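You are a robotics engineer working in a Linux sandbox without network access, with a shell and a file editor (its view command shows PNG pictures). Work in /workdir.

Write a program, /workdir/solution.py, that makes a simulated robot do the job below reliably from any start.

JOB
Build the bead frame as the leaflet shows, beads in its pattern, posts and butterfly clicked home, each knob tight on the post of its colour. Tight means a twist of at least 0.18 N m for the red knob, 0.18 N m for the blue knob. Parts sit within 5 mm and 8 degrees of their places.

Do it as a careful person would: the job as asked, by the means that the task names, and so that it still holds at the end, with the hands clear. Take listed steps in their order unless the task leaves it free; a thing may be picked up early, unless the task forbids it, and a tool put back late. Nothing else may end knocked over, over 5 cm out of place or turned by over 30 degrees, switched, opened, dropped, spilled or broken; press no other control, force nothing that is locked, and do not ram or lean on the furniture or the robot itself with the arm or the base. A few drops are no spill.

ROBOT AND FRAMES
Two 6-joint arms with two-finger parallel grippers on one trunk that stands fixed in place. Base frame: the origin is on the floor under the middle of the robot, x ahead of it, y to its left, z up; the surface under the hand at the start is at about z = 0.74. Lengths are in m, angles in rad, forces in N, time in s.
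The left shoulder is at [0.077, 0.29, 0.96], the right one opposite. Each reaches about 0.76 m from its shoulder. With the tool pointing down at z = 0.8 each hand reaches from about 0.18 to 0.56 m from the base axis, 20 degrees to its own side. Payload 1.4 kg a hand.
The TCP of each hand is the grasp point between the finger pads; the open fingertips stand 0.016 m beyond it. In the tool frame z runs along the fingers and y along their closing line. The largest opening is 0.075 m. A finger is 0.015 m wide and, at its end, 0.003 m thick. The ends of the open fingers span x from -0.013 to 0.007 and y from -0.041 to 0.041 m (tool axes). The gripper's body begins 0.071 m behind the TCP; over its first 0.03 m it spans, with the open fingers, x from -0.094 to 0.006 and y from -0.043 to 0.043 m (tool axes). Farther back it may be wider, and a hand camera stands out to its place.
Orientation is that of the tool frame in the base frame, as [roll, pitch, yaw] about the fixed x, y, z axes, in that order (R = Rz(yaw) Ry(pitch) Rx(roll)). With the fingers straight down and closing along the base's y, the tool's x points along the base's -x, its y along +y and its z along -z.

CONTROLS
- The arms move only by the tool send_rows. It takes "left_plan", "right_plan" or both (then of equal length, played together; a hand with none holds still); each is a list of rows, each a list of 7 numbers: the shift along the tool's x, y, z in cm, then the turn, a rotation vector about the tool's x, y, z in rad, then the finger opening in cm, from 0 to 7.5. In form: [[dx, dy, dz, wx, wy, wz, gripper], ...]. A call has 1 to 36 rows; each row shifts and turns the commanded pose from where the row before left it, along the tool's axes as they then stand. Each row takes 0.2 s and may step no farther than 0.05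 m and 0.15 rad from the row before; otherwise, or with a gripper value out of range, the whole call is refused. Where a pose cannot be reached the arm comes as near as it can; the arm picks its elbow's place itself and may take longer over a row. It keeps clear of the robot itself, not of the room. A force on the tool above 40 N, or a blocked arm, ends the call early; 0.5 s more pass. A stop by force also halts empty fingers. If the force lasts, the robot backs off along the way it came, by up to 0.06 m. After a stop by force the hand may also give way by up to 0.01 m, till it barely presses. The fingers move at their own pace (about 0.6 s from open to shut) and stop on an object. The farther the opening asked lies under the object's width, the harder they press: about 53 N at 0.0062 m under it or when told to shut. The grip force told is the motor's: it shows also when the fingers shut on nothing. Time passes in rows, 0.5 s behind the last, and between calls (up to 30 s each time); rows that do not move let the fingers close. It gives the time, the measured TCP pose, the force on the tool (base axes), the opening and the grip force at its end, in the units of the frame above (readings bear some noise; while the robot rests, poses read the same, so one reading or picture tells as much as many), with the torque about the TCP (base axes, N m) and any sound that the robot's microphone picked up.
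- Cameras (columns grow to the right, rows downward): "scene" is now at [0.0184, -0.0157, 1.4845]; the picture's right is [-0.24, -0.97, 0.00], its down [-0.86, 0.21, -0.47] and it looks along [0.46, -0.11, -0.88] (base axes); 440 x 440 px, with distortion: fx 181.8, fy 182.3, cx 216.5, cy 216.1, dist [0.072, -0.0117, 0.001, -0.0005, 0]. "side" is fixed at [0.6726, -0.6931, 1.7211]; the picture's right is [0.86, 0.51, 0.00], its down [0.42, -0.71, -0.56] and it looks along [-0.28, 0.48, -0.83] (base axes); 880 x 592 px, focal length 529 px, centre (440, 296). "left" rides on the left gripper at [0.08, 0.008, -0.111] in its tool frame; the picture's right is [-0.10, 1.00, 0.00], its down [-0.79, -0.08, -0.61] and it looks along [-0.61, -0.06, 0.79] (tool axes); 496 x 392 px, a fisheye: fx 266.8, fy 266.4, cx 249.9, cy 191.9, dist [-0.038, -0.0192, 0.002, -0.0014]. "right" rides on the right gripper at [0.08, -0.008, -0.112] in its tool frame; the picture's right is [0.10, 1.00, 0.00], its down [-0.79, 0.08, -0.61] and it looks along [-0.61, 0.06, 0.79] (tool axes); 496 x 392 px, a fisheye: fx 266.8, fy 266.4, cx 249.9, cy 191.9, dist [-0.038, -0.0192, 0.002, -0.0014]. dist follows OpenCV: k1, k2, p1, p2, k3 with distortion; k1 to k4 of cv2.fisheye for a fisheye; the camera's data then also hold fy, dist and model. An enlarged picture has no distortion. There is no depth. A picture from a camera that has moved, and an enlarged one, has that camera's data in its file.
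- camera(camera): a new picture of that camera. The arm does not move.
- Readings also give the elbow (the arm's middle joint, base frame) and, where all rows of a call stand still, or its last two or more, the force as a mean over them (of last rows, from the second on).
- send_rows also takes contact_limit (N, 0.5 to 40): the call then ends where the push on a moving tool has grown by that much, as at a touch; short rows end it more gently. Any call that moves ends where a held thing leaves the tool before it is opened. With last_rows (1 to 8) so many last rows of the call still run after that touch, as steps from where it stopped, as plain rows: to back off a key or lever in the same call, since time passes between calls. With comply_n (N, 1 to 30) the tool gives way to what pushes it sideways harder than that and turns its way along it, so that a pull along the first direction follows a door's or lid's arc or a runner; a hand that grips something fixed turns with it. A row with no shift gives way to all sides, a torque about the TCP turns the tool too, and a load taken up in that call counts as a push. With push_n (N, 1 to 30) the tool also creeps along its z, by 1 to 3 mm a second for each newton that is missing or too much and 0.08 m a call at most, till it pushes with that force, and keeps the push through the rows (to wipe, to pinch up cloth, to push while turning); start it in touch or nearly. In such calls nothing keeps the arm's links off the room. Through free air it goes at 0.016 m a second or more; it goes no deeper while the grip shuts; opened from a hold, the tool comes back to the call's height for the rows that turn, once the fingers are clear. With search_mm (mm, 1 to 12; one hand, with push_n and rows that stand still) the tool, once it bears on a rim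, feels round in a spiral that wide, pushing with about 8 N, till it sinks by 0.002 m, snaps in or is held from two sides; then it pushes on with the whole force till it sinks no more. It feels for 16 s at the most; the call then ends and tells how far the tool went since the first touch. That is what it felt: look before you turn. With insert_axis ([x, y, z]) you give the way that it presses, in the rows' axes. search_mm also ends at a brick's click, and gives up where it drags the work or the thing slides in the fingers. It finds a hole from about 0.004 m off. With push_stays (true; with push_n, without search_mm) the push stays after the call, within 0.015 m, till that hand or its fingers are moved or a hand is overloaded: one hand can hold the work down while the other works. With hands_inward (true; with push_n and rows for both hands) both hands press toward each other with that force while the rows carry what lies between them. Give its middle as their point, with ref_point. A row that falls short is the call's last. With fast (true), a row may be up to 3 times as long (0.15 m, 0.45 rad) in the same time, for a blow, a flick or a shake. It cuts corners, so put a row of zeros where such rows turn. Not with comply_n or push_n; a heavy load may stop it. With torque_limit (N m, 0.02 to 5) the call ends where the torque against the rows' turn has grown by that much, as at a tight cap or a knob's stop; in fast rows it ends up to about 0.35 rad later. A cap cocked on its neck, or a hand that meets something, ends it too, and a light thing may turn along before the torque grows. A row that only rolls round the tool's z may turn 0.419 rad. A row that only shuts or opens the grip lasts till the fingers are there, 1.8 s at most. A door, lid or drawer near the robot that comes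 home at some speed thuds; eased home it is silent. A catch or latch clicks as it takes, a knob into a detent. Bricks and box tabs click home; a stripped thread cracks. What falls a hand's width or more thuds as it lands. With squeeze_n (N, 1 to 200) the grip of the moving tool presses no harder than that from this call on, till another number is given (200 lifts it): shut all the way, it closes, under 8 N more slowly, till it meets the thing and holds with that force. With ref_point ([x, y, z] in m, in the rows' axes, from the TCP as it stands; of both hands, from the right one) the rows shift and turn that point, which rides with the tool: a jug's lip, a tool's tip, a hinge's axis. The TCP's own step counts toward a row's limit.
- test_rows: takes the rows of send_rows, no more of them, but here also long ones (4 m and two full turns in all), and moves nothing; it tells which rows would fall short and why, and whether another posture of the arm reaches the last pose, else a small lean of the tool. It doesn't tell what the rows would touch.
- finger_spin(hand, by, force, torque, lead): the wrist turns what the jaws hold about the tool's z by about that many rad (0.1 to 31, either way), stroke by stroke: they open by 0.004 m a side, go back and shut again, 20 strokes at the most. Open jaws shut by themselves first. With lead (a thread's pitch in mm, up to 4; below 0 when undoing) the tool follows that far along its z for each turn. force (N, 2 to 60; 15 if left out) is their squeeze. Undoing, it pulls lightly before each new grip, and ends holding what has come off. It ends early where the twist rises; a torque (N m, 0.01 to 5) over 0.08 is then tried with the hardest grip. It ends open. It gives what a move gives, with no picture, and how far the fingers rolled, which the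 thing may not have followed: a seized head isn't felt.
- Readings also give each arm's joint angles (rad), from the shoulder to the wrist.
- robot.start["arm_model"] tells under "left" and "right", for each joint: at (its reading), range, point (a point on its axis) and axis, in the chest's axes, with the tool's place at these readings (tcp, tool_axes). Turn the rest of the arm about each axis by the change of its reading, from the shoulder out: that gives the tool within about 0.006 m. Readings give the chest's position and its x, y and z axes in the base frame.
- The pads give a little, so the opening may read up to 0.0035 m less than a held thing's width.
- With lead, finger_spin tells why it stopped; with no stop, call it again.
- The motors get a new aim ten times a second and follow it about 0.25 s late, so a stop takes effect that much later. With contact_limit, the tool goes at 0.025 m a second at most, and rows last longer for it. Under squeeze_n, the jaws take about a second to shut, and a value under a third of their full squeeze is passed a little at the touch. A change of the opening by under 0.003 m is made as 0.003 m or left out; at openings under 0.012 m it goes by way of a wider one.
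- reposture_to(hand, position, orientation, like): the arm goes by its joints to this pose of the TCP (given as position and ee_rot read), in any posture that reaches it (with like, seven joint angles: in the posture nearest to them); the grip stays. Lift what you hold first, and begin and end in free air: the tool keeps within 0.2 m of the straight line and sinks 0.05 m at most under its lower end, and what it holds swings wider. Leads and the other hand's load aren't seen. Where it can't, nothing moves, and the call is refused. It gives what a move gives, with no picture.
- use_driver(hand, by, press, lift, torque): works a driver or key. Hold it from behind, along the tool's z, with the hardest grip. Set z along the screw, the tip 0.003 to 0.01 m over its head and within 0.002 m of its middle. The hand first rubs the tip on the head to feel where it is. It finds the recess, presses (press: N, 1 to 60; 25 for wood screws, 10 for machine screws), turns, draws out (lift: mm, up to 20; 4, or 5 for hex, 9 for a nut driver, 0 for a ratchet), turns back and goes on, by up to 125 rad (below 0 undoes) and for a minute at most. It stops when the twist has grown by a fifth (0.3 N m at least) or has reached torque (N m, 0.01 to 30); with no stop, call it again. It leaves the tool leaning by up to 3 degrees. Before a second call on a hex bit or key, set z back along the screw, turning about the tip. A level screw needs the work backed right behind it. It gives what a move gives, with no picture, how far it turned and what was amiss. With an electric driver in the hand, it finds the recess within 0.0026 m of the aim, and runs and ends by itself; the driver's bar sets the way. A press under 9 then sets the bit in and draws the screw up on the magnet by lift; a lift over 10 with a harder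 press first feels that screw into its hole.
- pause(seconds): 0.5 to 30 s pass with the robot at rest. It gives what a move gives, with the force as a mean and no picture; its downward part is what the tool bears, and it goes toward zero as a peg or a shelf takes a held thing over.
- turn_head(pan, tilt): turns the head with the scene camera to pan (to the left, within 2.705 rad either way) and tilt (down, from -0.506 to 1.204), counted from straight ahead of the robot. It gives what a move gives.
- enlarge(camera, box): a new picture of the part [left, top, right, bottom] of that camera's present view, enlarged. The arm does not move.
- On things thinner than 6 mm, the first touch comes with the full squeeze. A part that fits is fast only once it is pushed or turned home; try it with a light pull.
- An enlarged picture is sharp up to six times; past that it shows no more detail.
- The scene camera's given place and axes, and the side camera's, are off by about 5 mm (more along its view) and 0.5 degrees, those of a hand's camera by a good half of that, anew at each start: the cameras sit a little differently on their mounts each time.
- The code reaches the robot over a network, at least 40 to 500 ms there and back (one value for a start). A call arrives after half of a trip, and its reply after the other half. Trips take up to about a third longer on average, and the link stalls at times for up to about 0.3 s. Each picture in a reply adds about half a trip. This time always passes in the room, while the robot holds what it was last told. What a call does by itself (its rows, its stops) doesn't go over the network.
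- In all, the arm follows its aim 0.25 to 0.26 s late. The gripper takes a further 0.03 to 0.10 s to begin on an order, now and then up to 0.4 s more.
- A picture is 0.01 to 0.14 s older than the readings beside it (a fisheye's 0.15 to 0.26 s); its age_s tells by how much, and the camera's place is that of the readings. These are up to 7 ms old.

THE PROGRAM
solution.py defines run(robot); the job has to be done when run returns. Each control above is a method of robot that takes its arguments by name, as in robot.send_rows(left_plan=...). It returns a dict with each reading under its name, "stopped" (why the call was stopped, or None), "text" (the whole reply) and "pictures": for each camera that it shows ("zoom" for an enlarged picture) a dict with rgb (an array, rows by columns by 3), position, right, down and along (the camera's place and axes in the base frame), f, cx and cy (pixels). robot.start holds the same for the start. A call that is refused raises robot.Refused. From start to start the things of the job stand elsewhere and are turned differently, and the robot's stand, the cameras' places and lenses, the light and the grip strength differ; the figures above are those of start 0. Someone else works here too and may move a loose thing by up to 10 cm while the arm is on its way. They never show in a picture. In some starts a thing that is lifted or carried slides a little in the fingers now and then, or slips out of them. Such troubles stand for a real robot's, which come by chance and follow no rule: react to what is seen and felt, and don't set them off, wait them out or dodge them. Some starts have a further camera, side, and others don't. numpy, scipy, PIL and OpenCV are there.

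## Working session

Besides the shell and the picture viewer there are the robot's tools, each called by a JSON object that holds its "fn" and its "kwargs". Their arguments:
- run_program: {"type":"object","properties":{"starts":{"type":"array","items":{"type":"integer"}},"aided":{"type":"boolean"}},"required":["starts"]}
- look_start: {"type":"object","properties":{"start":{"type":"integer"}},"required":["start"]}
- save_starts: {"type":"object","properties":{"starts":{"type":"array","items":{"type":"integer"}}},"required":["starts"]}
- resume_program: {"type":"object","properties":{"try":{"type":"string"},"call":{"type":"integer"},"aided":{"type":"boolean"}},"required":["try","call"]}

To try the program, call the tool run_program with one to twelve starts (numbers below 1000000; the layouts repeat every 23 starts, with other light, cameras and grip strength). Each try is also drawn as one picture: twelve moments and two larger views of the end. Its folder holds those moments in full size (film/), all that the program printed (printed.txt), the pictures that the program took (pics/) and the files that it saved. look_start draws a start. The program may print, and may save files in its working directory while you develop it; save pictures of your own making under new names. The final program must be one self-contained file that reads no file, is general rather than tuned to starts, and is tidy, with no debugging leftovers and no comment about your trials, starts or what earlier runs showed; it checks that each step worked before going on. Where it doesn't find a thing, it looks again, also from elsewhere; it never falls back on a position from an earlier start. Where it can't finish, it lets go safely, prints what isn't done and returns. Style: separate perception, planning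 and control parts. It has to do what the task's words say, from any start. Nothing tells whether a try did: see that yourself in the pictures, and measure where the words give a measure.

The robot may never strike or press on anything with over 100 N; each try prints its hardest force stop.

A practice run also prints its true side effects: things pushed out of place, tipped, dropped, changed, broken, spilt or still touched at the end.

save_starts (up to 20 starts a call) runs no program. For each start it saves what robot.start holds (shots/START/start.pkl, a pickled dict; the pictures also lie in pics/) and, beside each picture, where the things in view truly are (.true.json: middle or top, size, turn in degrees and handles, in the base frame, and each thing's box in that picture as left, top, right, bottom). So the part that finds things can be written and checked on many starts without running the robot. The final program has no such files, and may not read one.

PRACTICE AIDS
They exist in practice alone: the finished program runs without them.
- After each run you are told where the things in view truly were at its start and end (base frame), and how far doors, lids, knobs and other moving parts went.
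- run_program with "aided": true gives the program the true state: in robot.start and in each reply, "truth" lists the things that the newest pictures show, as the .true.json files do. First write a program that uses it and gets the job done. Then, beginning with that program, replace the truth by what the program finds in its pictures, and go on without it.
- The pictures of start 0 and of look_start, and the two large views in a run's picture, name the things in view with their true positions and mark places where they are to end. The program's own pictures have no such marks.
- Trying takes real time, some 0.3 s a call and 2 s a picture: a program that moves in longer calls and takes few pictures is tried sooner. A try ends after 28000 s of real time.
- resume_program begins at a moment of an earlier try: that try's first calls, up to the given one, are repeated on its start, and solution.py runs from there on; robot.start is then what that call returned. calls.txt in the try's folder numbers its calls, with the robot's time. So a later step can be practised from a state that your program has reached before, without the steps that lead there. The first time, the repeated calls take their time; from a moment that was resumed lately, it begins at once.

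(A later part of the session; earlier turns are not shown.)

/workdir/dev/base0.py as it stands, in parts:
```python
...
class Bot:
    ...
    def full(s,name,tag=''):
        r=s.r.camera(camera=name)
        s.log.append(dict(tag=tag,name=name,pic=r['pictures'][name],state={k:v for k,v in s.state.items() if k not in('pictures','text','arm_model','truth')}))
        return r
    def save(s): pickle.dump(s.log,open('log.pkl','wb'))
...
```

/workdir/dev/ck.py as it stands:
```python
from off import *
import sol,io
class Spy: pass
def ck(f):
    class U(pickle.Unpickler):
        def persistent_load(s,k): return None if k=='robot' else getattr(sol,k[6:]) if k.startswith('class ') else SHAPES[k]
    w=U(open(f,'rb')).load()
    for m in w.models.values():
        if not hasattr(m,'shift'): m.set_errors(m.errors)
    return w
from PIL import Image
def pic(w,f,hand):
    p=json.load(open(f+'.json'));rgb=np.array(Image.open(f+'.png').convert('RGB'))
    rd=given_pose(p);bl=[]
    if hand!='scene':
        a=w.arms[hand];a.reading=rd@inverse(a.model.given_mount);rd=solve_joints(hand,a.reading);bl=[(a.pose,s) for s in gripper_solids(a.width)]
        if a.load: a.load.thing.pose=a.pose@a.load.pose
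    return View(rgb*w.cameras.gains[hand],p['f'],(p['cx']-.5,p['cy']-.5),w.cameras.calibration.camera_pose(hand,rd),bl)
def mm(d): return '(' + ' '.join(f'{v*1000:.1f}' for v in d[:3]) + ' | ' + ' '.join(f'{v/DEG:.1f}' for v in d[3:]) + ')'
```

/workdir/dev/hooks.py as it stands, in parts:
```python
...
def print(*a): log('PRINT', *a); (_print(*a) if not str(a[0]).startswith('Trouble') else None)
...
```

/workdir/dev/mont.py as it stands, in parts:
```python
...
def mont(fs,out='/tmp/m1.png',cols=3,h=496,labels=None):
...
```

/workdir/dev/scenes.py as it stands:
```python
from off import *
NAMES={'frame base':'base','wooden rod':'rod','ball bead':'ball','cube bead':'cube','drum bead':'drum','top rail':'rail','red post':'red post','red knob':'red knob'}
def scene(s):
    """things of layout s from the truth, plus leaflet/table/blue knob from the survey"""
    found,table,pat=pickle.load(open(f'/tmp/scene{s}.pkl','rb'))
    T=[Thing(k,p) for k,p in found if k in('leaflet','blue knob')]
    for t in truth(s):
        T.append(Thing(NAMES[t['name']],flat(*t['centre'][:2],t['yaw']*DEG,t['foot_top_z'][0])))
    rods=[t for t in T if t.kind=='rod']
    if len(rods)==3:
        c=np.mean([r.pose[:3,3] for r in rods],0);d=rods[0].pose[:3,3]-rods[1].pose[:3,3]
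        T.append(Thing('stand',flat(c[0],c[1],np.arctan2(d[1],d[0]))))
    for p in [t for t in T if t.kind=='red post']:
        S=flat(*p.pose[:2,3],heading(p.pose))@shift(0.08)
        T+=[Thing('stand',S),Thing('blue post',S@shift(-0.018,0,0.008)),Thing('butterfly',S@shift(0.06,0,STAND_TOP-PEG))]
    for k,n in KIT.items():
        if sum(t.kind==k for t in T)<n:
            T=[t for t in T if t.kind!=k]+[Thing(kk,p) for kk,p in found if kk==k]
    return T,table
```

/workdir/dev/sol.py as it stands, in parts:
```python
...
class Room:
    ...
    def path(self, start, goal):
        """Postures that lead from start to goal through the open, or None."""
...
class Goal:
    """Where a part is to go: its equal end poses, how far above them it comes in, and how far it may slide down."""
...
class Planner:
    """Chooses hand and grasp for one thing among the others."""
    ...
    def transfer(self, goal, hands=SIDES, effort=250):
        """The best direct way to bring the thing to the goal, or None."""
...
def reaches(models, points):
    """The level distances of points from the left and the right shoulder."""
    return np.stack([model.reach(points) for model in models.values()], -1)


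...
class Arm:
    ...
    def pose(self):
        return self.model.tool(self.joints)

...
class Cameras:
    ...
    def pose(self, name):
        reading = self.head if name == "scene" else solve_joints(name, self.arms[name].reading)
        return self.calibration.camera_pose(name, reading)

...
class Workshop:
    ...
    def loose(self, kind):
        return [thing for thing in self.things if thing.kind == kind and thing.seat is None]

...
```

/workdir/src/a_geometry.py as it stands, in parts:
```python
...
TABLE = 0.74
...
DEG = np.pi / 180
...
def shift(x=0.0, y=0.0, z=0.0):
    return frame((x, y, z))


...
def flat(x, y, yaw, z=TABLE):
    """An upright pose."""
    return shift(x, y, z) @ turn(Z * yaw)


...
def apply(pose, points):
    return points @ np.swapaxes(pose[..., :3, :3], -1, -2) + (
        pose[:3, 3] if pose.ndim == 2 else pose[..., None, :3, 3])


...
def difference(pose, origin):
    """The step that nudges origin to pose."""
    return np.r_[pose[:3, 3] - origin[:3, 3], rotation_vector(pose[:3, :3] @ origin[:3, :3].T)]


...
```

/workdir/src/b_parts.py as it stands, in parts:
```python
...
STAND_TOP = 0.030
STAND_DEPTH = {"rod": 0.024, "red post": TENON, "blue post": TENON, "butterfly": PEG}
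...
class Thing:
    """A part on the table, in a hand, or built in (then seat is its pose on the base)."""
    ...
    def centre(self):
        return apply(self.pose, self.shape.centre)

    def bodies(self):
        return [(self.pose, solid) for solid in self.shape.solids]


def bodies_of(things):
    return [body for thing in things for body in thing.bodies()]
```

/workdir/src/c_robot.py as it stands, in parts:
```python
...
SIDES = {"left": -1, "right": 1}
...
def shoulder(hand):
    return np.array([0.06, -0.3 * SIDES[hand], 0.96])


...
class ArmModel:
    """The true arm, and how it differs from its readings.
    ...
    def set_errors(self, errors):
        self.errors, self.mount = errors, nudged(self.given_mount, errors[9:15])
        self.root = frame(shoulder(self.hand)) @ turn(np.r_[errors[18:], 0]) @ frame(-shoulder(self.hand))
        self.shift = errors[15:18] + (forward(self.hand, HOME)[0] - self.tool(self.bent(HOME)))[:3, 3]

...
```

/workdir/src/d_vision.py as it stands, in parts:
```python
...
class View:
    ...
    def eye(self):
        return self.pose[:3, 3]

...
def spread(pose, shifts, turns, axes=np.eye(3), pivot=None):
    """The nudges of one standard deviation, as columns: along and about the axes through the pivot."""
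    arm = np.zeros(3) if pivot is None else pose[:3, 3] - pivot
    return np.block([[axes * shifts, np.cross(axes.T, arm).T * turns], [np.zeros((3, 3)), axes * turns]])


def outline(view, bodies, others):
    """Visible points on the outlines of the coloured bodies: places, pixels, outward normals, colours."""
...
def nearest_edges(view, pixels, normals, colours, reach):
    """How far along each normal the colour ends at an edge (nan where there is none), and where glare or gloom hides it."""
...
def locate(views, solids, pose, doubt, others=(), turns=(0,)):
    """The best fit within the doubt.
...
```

View /tmp/m1.png

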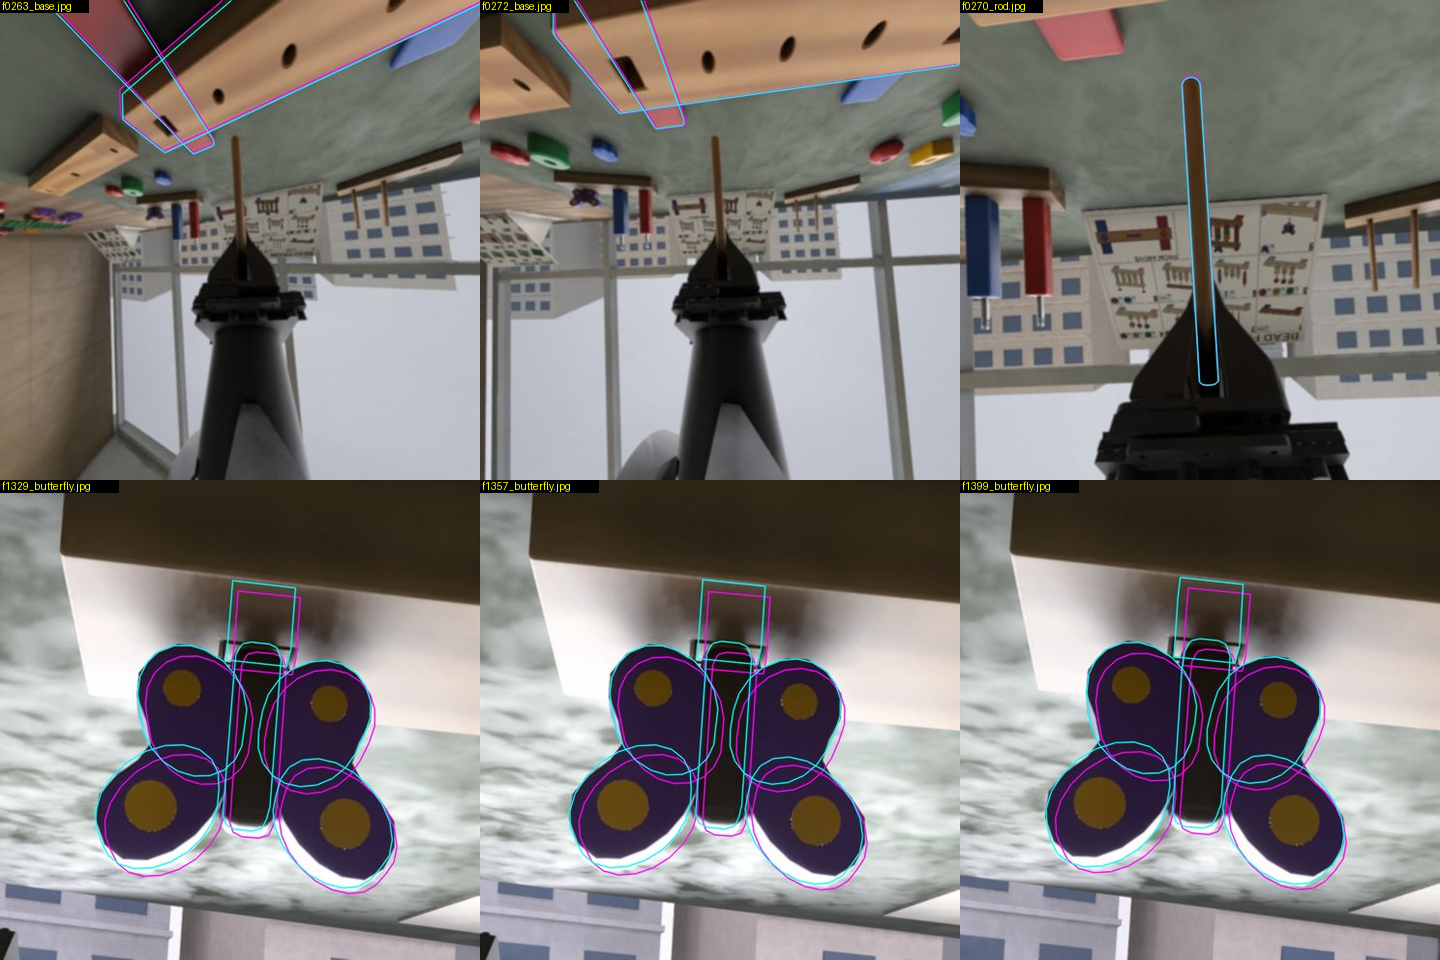

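View /workdir/runs/035_start59/t0895_top.jpg

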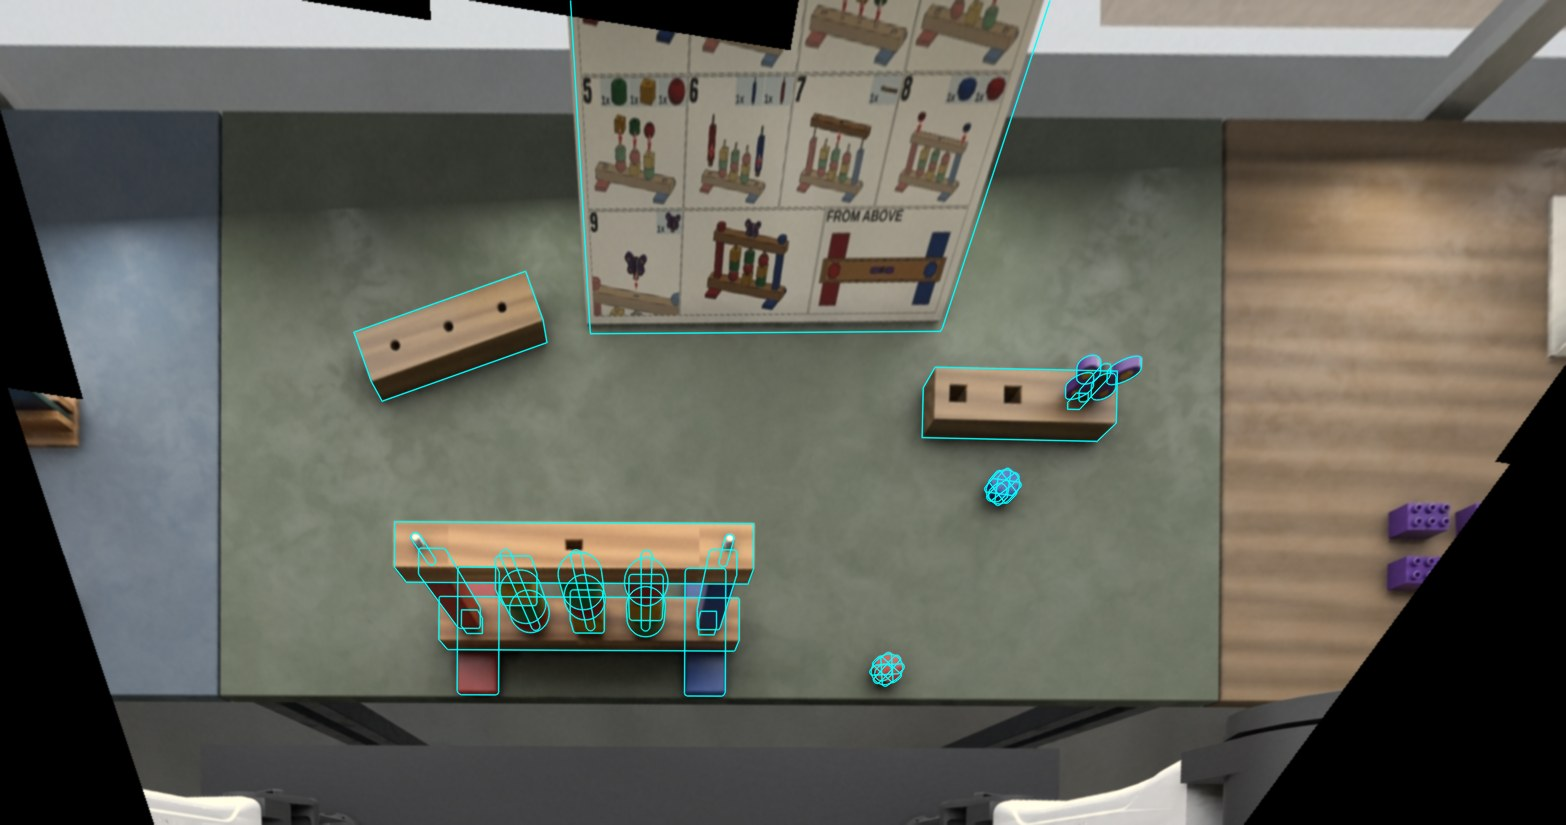

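```bash
cd /workdir && cat dev/dry.py dev/off.py dev/t4.py; ls /tmp/scene*.pkl; ls shots | tr '\n' ' '; cat dev/ed.py; ls runs/035_start48/pics | tail -5
```

```text
from scenes import *
import sol
PAT=[['ball','cube','drum'],['drum','ball','cube'],['cube','drum','ball']]
M={h:ArmModel(h,np.eye(4)) for h in SIDES}
def desc(p):
    t0=p.thing.pose@p.grasp
    return f"{p.hand[0].upper()}{np.degrees(np.arccos(-t0[2,2])):.0f}"
def dry(s):
    T,table=scene(s);t0=time.time();out=[]
    miss=[k for k,n in KIT.items() if sum(t.kind==k for t in T)<n]
    base=[t for t in T if t.kind=='base'][0]
    oth=lambda t:[o for o in T if o is not t]
    sites=building_sites(M,base,T,table)
    if not sites: print(s,'NO SITE');return
    site,way=sites[0];steps=building_steps(PAT)
    out.append(f"site({site[0,3]:.2f},{site[1,3]:.2f},{heading(site)/DEG:.0f})")
    for t in way:
        goal=[st for st in steps if st.kind==t.kind][0].goal(site)
        p=stopover(M,t,oth(t),table,goal,[Thing('base',site)])
        if not p: out.append('NOCLEAR '+t.kind);continue
        t.pose=p.end;out.append(f'~{t.kind}:{desc(p)}({p.end[0,3]:.2f},{p.end[1,3]:.2f})')
    p=Planner(M,base,oth(base)).transfer(Goal([site],0.02))
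    out.append('base:'+(desc(p) if p else 'FAIL'));base.pose=site
    for st in steps:
        goal=st.goal(site)
        for k in range(3):
            loose=[t for t in T if t.kind==st.kind and t.seat is None]
            if not loose: break
            plans=[(Planner(M,t,oth(t))) for t in loose];plans=[(pl.transfer(goal),pl) for pl in plans];plans=[x for x in plans if x[0]]
            if plans:
                p,pl=min(plans,key=lambda x:x[0].cost);ab=pl.descent(p.hand,p.grasp,p.width,p.end,goal)[1]
                out.append(f"{st.kind.split()[-1][:4]}:{desc(p)}"+(f'^{ab*100:.0f}' if ab else ''));p.thing.pose=p.end;p.thing.seat=st.seat;break
            for t in sorted(loose,key=lambda t:reaches(M,t.centre).min()):
                p=stopover(M,t,oth(t),table,goal)
                if p: break
            if not p:
                out.append(f'FAIL {st.kind} {t.centre[:2].round(2)} r={reaches(M,t.centre).min():.3f}');t.pose=goal.poses[0];t.seat=st.seat;break
            t.pose=p.end;out.append(f'~{t.kind}:{desc(p)}({p.end[0,3]:.2f},{p.end[1,3]:.2f})')
    if os.environ.get('V'): print(' '.join(out))
    print(s,miss or '',out[0],'moves',sum(o[0]=='~' for o in out),[o for o in out if 'FAIL' in o or 'NOCL' in o],f'{time.time()-t0:.0f}s',flush=True)
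if __name__=='__main__':
    print(len(FINGER_SKIN),len(HAND_SKIN['left']))
    for s in map(int,sys.argv[1:]): dry(s)
import os;os.environ['OMP_NUM_THREADS']='1';os.environ['OPENBLAS_NUM_THREADS']='1'
from sol import *
import pickle,time,json,glob,sys
from mont import mont
np.set_printoptions(precision=4,suppress=True,linewidth=200)
def mkview(p,wb): return View(p['rgb']*wb,p['f'],(p['cx']-.5,p['cy']-.5),given_pose(p))
def load(s):
    d=glob.glob(f'/workdir/runs/0[01][91]_start{s}')[0]
    L=pickle.load(open(d+'/log.pkl','rb'))
    st=L[-1]['pics']['scene'] if L[-1]['tag']=='start' else pickle.load(open(f'/workdir/shots/{s}/start.pkl','rb'))['pictures']['scene']
    wb=white_balance('scene',st)
    return [mkview(e['pic'],wb) for e in L if e['tag']=='survey'],[mkview(e['pic'],wb) for e in L if e['tag']=='leaf'],L[0]['pic'],wb
def truth(s):
    th={}
    for f in glob.glob(f'/workdir/shots/{s%23}/pics/*.true.json'):
        for t in json.load(open(f))['things']: th[(t['name'],tuple(t['centre']))]=t
    return list(th.values())
def draw(view,things,k=1):
    im=np.ascontiguousarray(np.clip(view.rgb,0,255).astype(np.uint8))
    if k!=1: im=cv2.resize(im,None,fx=k,fy=k)
    for t in things:
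        for b in (t.bodies() if isinstance(t,Thing) else [t]):
            cv2.polylines(im,[np.round(((np.clip(view.silhouette(*b),-3000,3000)+.5)*k-.5)*8).astype(np.int32)],True,(0,255,255),1,cv2.LINE_AA,3)
    return im
from off import *
ims=[];stats={}
for s in map(int,sys.argv[1:]):
    sv,lv,full,wb=load(s);t0=time.time()
    top=top_view(sv);table=find_table(top)
    axes=LOOKING_DOWN@turn(X*50*DEG)[:3,:3]
    lf=stitch(lv,axes,1000,(700,350),(1200,650))
    pose,m=find_leaflet(lf);pat,pose=read_pattern(lf,pose)
    known=find_kit(top,[Thing('leaflet',pose)],table);out=''
    for kind,n in KIT.items():
        f=[t for t in known if t.kind==kind]
        out+=f' {kind[:5]}:'+','.join(f'{t.merit*100:.0f}'+('' if lean(t.pose)<.2 else 'L') for t in f)+'?'*(n-len(f))
    print(s,table.ravel().round(2)[[0,1,3]],pose[:2,3].round(2),round(heading(pose)/DEG),round(m,2),pat and ' '.join(''.join(k[0] for k in l) for l in pat),out,round(time.time()-t0))
    if '?' in out or not pat: ims.append(draw(top,known)[150:,100:1350])
    pickle.dump(([(t.kind,t.pose) for t in known],table,pat),open(f'/tmp/scene{s%23}.pkl','wb'))
    for t in known[1:]:
        for sol in t.shape.solids:
            if not sol.colour: continue
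            bl=np.random.default_rng(0).dirichlet(np.full(8,.6),300)@sol.bounds;P=apply(t.pose,bl[sol.distance(bl)<-0.002])
            P=P[~hidden(top.eye,P,[b for b in bodies_of(known) if b[1] is not sol or b[0] is not t.pose],0.002)]
            if len(P)>5:
                x,y=chroma(sample(top.rgb,top.pixels(P)));stats.setdefault((t.kind,sol.colour),[]).append(np.c_[(np.degrees(np.arctan2(y,x))+40)%360-40,np.hypot(x,y)])
for k,v in stats.items():
    v=np.vstack(v);print(k,np.percentile(v[:,0],[2,10,50,90,98]).round(),np.percentile(v[:,1],[2,10,50,90,98]).round(2))
if ims: mont(ims[:6],cols=2,h=450)
/tmp/scene0.pkl
/tmp/scene1.pkl
/tmp/scene10.pkl
/tmp/scene11.pkl
/tmp/scene12.pkl
/tmp/scene13.pkl
/tmp/scene14.pkl
/tmp/scene15.pkl
/tmp/scene16.pkl
/tmp/scene17.pkl
/tmp/scene18.pkl
/tmp/scene19.pkl
/tmp/scene2.pkl
/tmp/scene20.pkl
/tmp/scene21.pkl
/tmp/scene22.pkl
/tmp/scene3.pkl
/tmp/scene4.pkl
/tmp/scene5.pkl
/tmp/scene6.pkl
/tmp/scene7.pkl
/tmp/scene8.pkl
/tmp/scene9.pkl
0 1 10 11 12 13 14 15 16 17 18 19 2 20 21 22 3 4 5 6 7 8 9 def sub(f,a,b,n=1):
    s=open(f).read(); assert s.count(a)>=1,(f,a); open(f,'w').write(s.replace(a,b,n))
def between(f,a,b,new):
    s=open(f).read(); i=s.index(a); j=s.index(b,i) if b else len(s); open(f,'w').write(s[:i]+new+s[j:])
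A,B,C,D,E,P,G,H,J=['/workdir/src/'+n+'.py' for n in 'a_geometry b_parts c_robot d_vision e_survey f_planning g_control h_workshop i_job'.split()]
987_zoom.png
993_zoom.json
993_zoom.png
994_zoom.json
994_zoom.png
```

```bash
cd /workdir/dev && cat scenes.py | head -30; grep -h "calibrated" ../runs/03*/log.txt ../runs/02*/log.txt | awk '{ $1="";$2=""; print}' | sort -u | cut -c1-170 | head -30; cat > /tmp/r.py <<'E'
from scenes import *
M={h:ArmModel(h,np.eye(4)) for h in SIDES}
for m in M.values(): m.shift=np.zeros(3)
for s in range(23):
    T,table=scene(s)
    L=sorted([(reaches(M,t.centre).min(),t.kind,'LR'[int(np.argmin(reaches(M,t.centre)))]) for t in T if t.kind not in('leaflet','stand')],reverse=True)
    print(s,' '.join(f'{k.replace(" ","")}:{h}{r:.3f}' for r,k,h in L if r>0.61))
E
PYTHONPATH=. python3 /tmp/r.py
```

```text
from off import *
NAMES={'frame base':'base','wooden rod':'rod','ball bead':'ball','cube bead':'cube','drum bead':'drum','top rail':'rail','red post':'red post','red knob':'red knob'}
def scene(s):
    """things of layout s from the truth, plus leaflet/table/blue knob from the survey"""
    found,table,pat=pickle.load(open(f'/tmp/scene{s}.pkl','rb'))
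    T=[Thing(k,p) for k,p in found if k in('leaflet','blue knob')]
    for t in truth(s):
        T.append(Thing(NAMES[t['name']],flat(*t['centre'][:2],t['yaw']*DEG,t['foot_top_z'][0])))
    rods=[t for t in T if t.kind=='rod']
    if len(rods)==3:
        c=np.mean([r.pose[:3,3] for r in rods],0);d=rods[0].pose[:3,3]-rods[1].pose[:3,3]
        T.append(Thing('stand',flat(c[0],c[1],np.arctan2(d[1],d[0]))))
    for p in [t for t in T if t.kind=='red post']:
        S=flat(*p.pose[:2,3],heading(p.pose))@shift(0.08)
        T+=[Thing('stand',S),Thing('blue post',S@shift(-0.018,0,0.008)),Thing('butterfly',S@shift(0.06,0,STAND_TOP-PEG))]
    for k,n in KIT.items():
        if sum(t.kind==k for t in T)<n:
            T=[t for t in T if t.kind!=k]+[Thing(kk,p) for kk,p in found if kk==k]
    return T,table
  calibrated 13 ('left', [-0.0, -0.2, -0.3, -1.1, 0.6, -0.8], [-4.0, -2.0, -0.0]) ('right', [0.1, -0.2, -0.3, 1.9, 1.2, 0.5], [10.0, 3.0, -2.0])
  calibrated 13 ('left', [-0.1, -0.3, -0.6, -1.0, -1.3, -0.5], [-4.0, 3.0, -3.0]) ('right', [0.6, -0.7, -0.8, 0.1, 1.5, -0.1], [-2.0, 1.0, -7.0])
  calibrated 13 ('left', [-0.4, -0.4, 0.1, 2.1, -2.6, 1.6], [13.0, 7.0, -4.0]) ('right', [0.2, -0.0, -0.0, 0.1, 1.8, 1.7], [5.0, 2.0, 2.0])
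  calibrated 13 ('left', [0.1, -0.0, -0.3, -3.7, 0.4, 1.1], [-15.0, -1.0, 5.0]) ('right', [-0.3, -0.4, -0.8, -4.9, 0.2, -3.1], [-22.0, 7.0, -1.0])
  calibrated 20 ('left', [-0.0, -0.1, -0.3, -1.2, -1.4, -0.4], [-4.0, 4.0, -2.0]) ('right', [0.6, -0.4, -0.8, -0.2, 1.5, 0.0], [-5.0, 0.0, -5.0])
  calibrated 20 ('left', [-0.3, -0.3, 0.3, 1.9, -2.6, 1.7], [13.0, 8.0, -4.0]) ('right', [0.6, -0.1, 0.0, 0.5, 1.9, 2.0], [6.0, 0.0, 1.0])
  calibrated 20 ('left', [0.0, -0.0, -0.3, -1.1, 0.6, -0.7], [-4.0, -2.0, -1.0]) ('right', [0.1, 0.2, -0.3, 1.9, 1.2, 0.5], [10.0, 2.0, -3.0])
  calibrated 20 ('left', [0.4, -0.1, -0.4, -3.6, 0.5, 1.4], [-15.0, 0.0, 3.0]) ('right', [-0.0, -0.3, -0.2, -5.4, 0.4, -3.1], [-23.0, 5.0, 1.0])Traceback (most recent call last):
  File "/tmp/r.py", line 1, in <module>
    from scenes import *
  File "/workdir/dev/scenes.py", line 1, in <module>
    from off import *
  File "/workdir/dev/off.py", line 2, in <module>
    from sol import *
  File "/workdir/dev/sol.py", line 9, in <module>
    import cv2
ModuleNotFoundError: No module named 'cv2'
```

```bash
cd /workdir/dev && PYTHONPATH=.:$PYTHONPATH python3 /tmp/r.py
```

```text
0 
1 drum:L0.699
2 
3 rod:L0.668 rod:L0.637 rod:L0.613
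4 drum:L0.700
5 redknob:R0.658
6 drum:L0.632
7 cube:L0.621
8 drum:L0.661 cube:R0.655 butterfly:R0.634
9 cube:L0.710
10 
11 redknob:R0.719 drum:L0.677
12 ball:L0.673
13 rod:L0.643 rod:L0.610
14 blueknob:R0.653
15 blueknob:R0.693
16 rod:L0.624
17 drum:L0.695
18 
19 cube:L0.657
20 
21 cube:L0.636
22 drum:L0.622
```

```bash
cd /workdir/dev && cat > plot.py <<'E'
from scenes import *
def top(T,table,extra=(),title=''):
    k=430;im=np.full((int(.85*k),int(1.5*k),3),255,np.uint8)
    px=lambda P:np.c_[(0.6-P[:,1])*k,(0.9-P[:,0])*k]
    cv2.rectangle(im,*[tuple(int(v) for v in p) for p in px(table)],(150,150,150))
    col=dict(red=(220,0,0),blue=(0,0,220),green=(0,150,0),yellow=(220,190,0),wood=(190,140,90),purple=(140,0,160))
    for t in sorted(T,key=lambda t:t.centre[2]):
        for p,s in t.bodies():
            cv2.fillConvexPoly(im,cv2.convexHull(px(apply(p,s.corners)).astype(np.int32)),(90,60,20) if t.kind=='rod' else col.get(s.colour,(120,120,120)))
    for h in SIDES:
        c=tuple(int(v) for v in px(shoulder(h)[None])[0]);cv2.circle(im,c,4,(0,0,0),-1);cv2.circle(im,c,int(.7*k),(200,200,200))
    for P in extra: cv2.polylines(im,[cv2.convexHull(px(P).astype(np.int32))],True,(0,0,0))
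    cv2.putText(im,title,(5,20),0,.6,(0,0,0))
    return im
if __name__=='__main__':
    mont([top(*scene(int(s)),title=s) for s in sys.argv[1:]],cols=3,h=330)
E
python3 plot.py 1 4 9 11 15 17 12 8 13; cat > /tmp/r.py <<'E'
from scenes import *
M={h:ArmModel(h,np.eye(4)) for h in SIDES}
for e4 in (0,-2.5,-5):
  for m in M.values():
    e=ArmModel.EXPECTED.copy();e[3]=e4*DEG;m.set_errors(e)
  out=[]
  for kind in ('drum','cube','ball','red knob','butterfly','rod','red post'):
    z=TABLE+(STAND_TOP-STAND_DEPTH[kind] if kind in STAND_DEPTH else 0)
    for r in np.arange(0.79,0.55,-0.005):
        t=Thing(kind,flat(0.06+r,0.3,np.pi/2,z))
        p=Planner(M,t,[]).transfer(Goal(flat(0.6,0.3,0)@shift(z=z-TABLE)@t.shape.twins,0.02),['left'])
        if p: out.append(f'{kind}:{r:.3f}@{np.degrees(np.arccos(-(t.pose@p.grasp)[2,2])):.0f}');break
  print(e4,M['left'].shift,out)
E
PYTHONPATH=.:$PYTHONPATH python3 /tmp/r.py
```

```text
0 [0.0034 0.     0.0054] ['drum:0.715@55', 'cube:0.715@55', 'ball:0.715@55', 'red knob:0.700@50', 'rod:0.755@70', 'red post:0.755@70']
-2.5 [-0.0071  0.      0.0073] ['drum:0.695@55', 'cube:0.695@55', 'ball:0.695@55', 'red knob:0.680@50', 'rod:0.735@70', 'red post:0.735@70']
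-5 [-0.0177  0.      0.0088] ['drum:0.670@55', 'cube:0.670@55', 'ball:0.670@55', 'red knob:0.655@50', 'rod:0.715@70', 'red post:0.715@70']
```

View /tmp/m1.png

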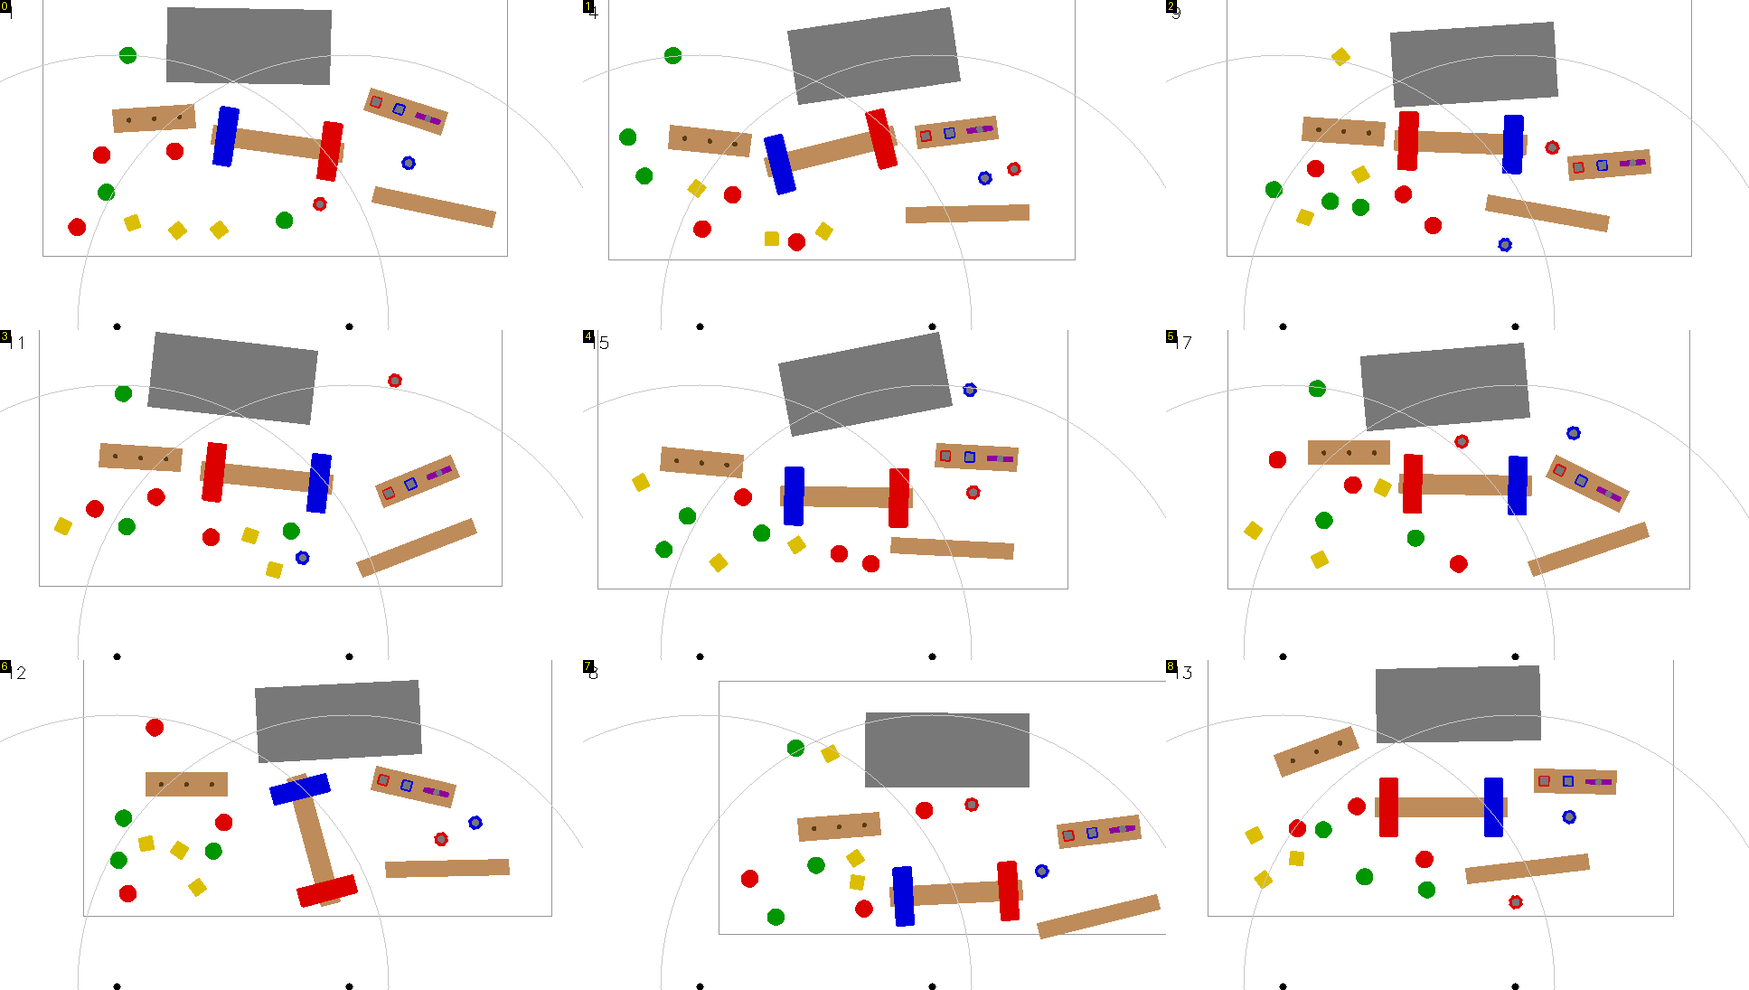

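```bash
cd /workdir
cd dev && cat > /tmp/b.py <<'E'
from ck import *
w=ck('../runs/035_start48/ck1324.pkl');t=w.loose('butterfly')[0]
w.arms['right'].width=0.033
v=pic(w,'../runs/035_start48/pics/1329_zoom','right')
others=bodies_of(w.others(t))
f=locate([v],t.shape.details,t.pose,spread(t.pose,(0.003,0.003,0.002),(0.006,0.006,0.06),pivot=t.centre),others)
print(mm(difference(f.pose,t.pose)),f.support,f.merit,f.seen)
P,px,n,c=outline(v,[(f.pose,s) for s in t.shape.details],others+v.blinds)
off,sp=nearest_edges(v,px,n,c,1.2)
k=2;im=cv2.resize(np.clip(v.rgb*1.6,0,255).astype(np.uint8),None,fx=k,fy=k)
for p,o,s in zip(px,off,sp): cv2.circle(im,tuple(int(x*k) for x in p),2,(255,255,0) if s else (0,255,0) if np.isfinite(o) else (255,0,0),-1)
Image.fromarray(im[280:850,150:850]).save('/tmp/m1.png')
E
ls ../runs/035_start48/pics | grep "^132[89]"; PYTHONPATH=.:$PYTHONPATH python3 /tmp/b.py
```

```text
Traceback (most recent call last):
  File "/tmp/b.py", line 4, in <module>
    v=pic(w,'../runs/035_start48/pics/1329_zoom','right')
  File "/workdir/dev/ck.py", line 13, in pic
    p=json.load(open(f+'.json'));rgb=np.array(Image.open(f+'.png').convert('RGB'))
                ~~~~^^^^^^^^^^^
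FileNotFoundError: [Errno 2] No such file or directory: '../runs/035_start48/pics/1329_zoom.json'
```

View /tmp/m1.png

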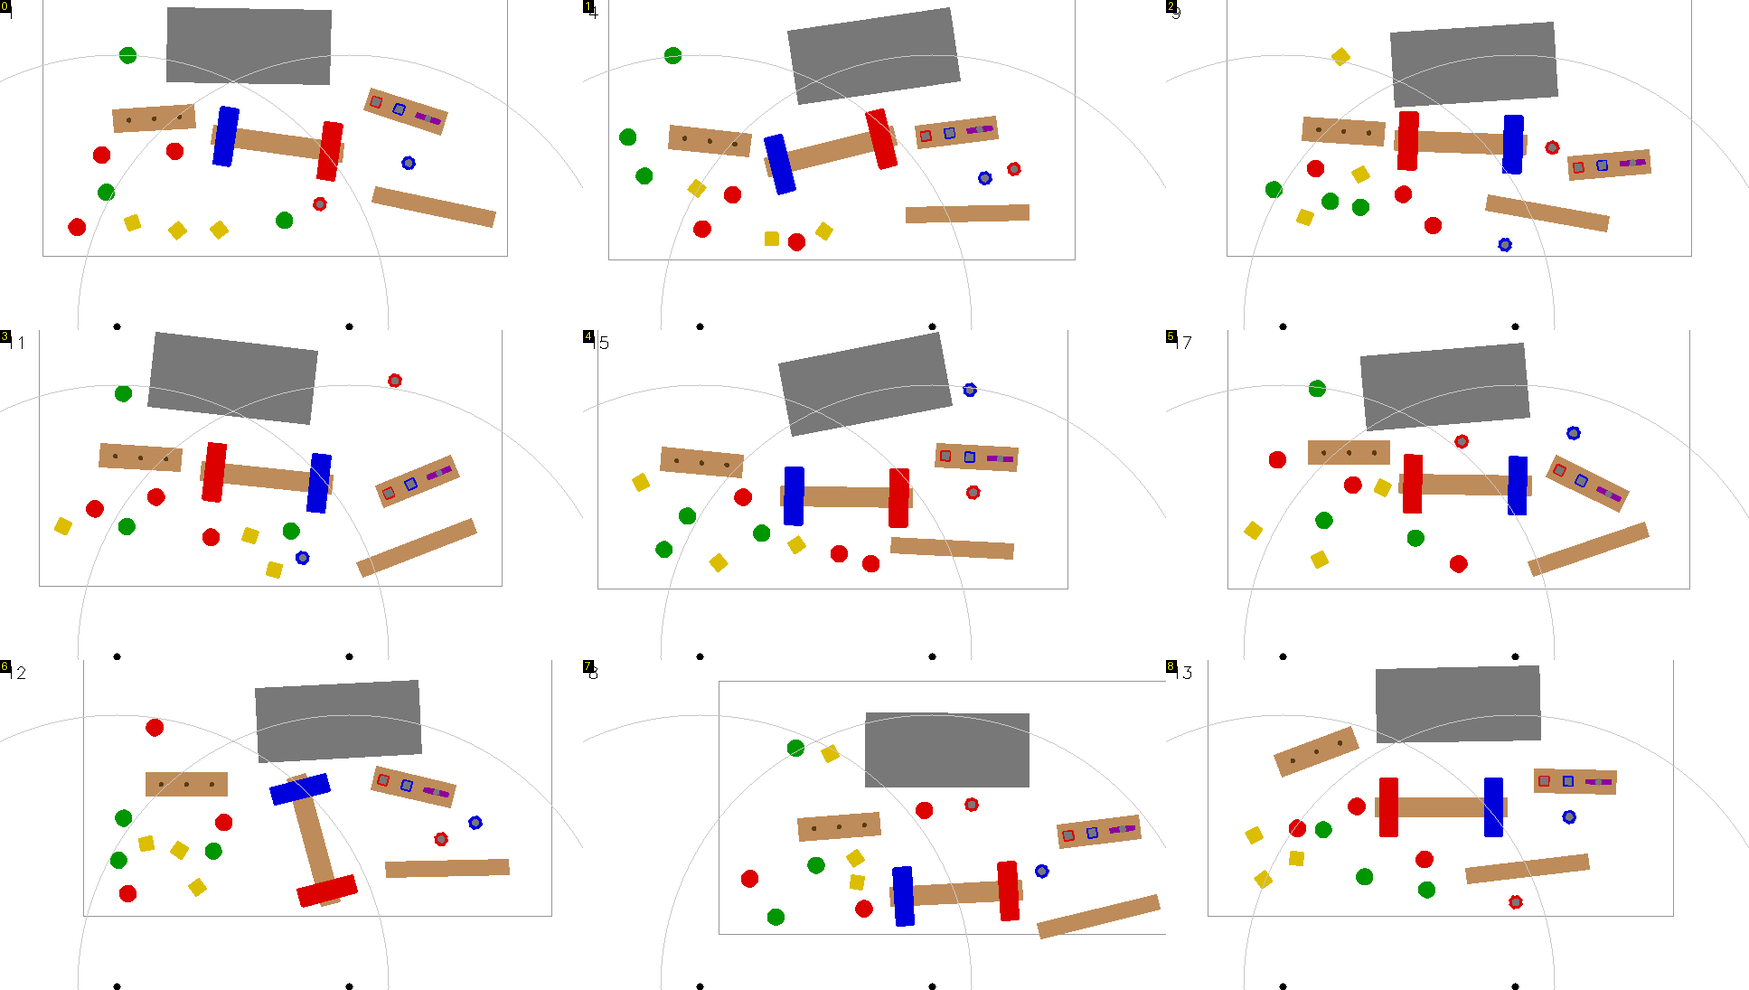

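```bash
cd /workdir && ls runs/035_start48/pics | sed 's/_.*//' | sort -n | uniq | tail -5; ls runs/035_start48/pics | wc -l; ls runs/035_start66/pics | sed 's/_.*//' | sort -n | uniq | tail -3;  sed -n '1326,1331p' runs/035_start48/calls.txt | cut -c1-200; du -sh runs; df -h /workdir | tail -1
```

```text
1453
1454
1455
1458
1459
1278
1679
1680
1681
1326 1606.9 s send_rows
1327 1607.1 s enlarge
1328 1607.3 s enlarge
1329 1607.5 s enlarge
1330 1608.8 s send_rows
1331 1613.0 s send_rows
2.3G	runs
/dev/vda        252G  4.0G   78G   5% /
```

```bash
cd /workdir && ls runs/035_start48/pics | grep "^13[0-9][0-9]" | grep png | sed -n '1,200p' | tr '\n' ' ' | cut -c1-1500; grep -c enlarge runs/035_start48/calls.txt; head -1329 runs/035_start48/calls.txt | awk '{print $4}' | sort | uniq -c
```

```text
1304_zoom.png 1305_zoom.png 1342_zoom.png 1343_zoom.png 1379_zoom.png 1380_zoom.png 1381_zoom.png 1382_zoom.png 1383_zoom.png 1386_zoom.png 1387_zoom.png 1388_zoom.png 1391_zoom.png 1392_zoom.png 1393_zoom.png 1394_zoom.png 1395_zoom.png 1396_zoom.png 1397_zoom.png 1398_zoom.png 
633
      2 camera
    583 enlarge
    742 send_rows
      2 turn_head
```

```bash
cd /workdir/dev && cat >> ck.py <<'E'
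def picfile(run,call):
    """the picture of this call number"""
    calls=[int(l.split()[0]) for l in open(f'/workdir/runs/{run}/calls.txt') if 'enlarge' in l]
    fs=sorted(glob.glob(f'/workdir/runs/{run}/pics/*_zoom.png'),key=lambda f:int(os.path.basename(f).split('_')[0]))
    return fs[calls[-len(fs):].index(call)][:-4]
E
sed -i "s#'../runs/035_start48/pics/1329_zoom'#picfile('035_start48',1329)#" /tmp/b.py; PYTHONPATH=.:$PYTHONPATH python3 /tmp/b.py
```

```text
(-1.9 -2.3 -0.8 | 0.1 0.0 -0.7) 0.41940789473684215 0.49044584188837886 121.6
```

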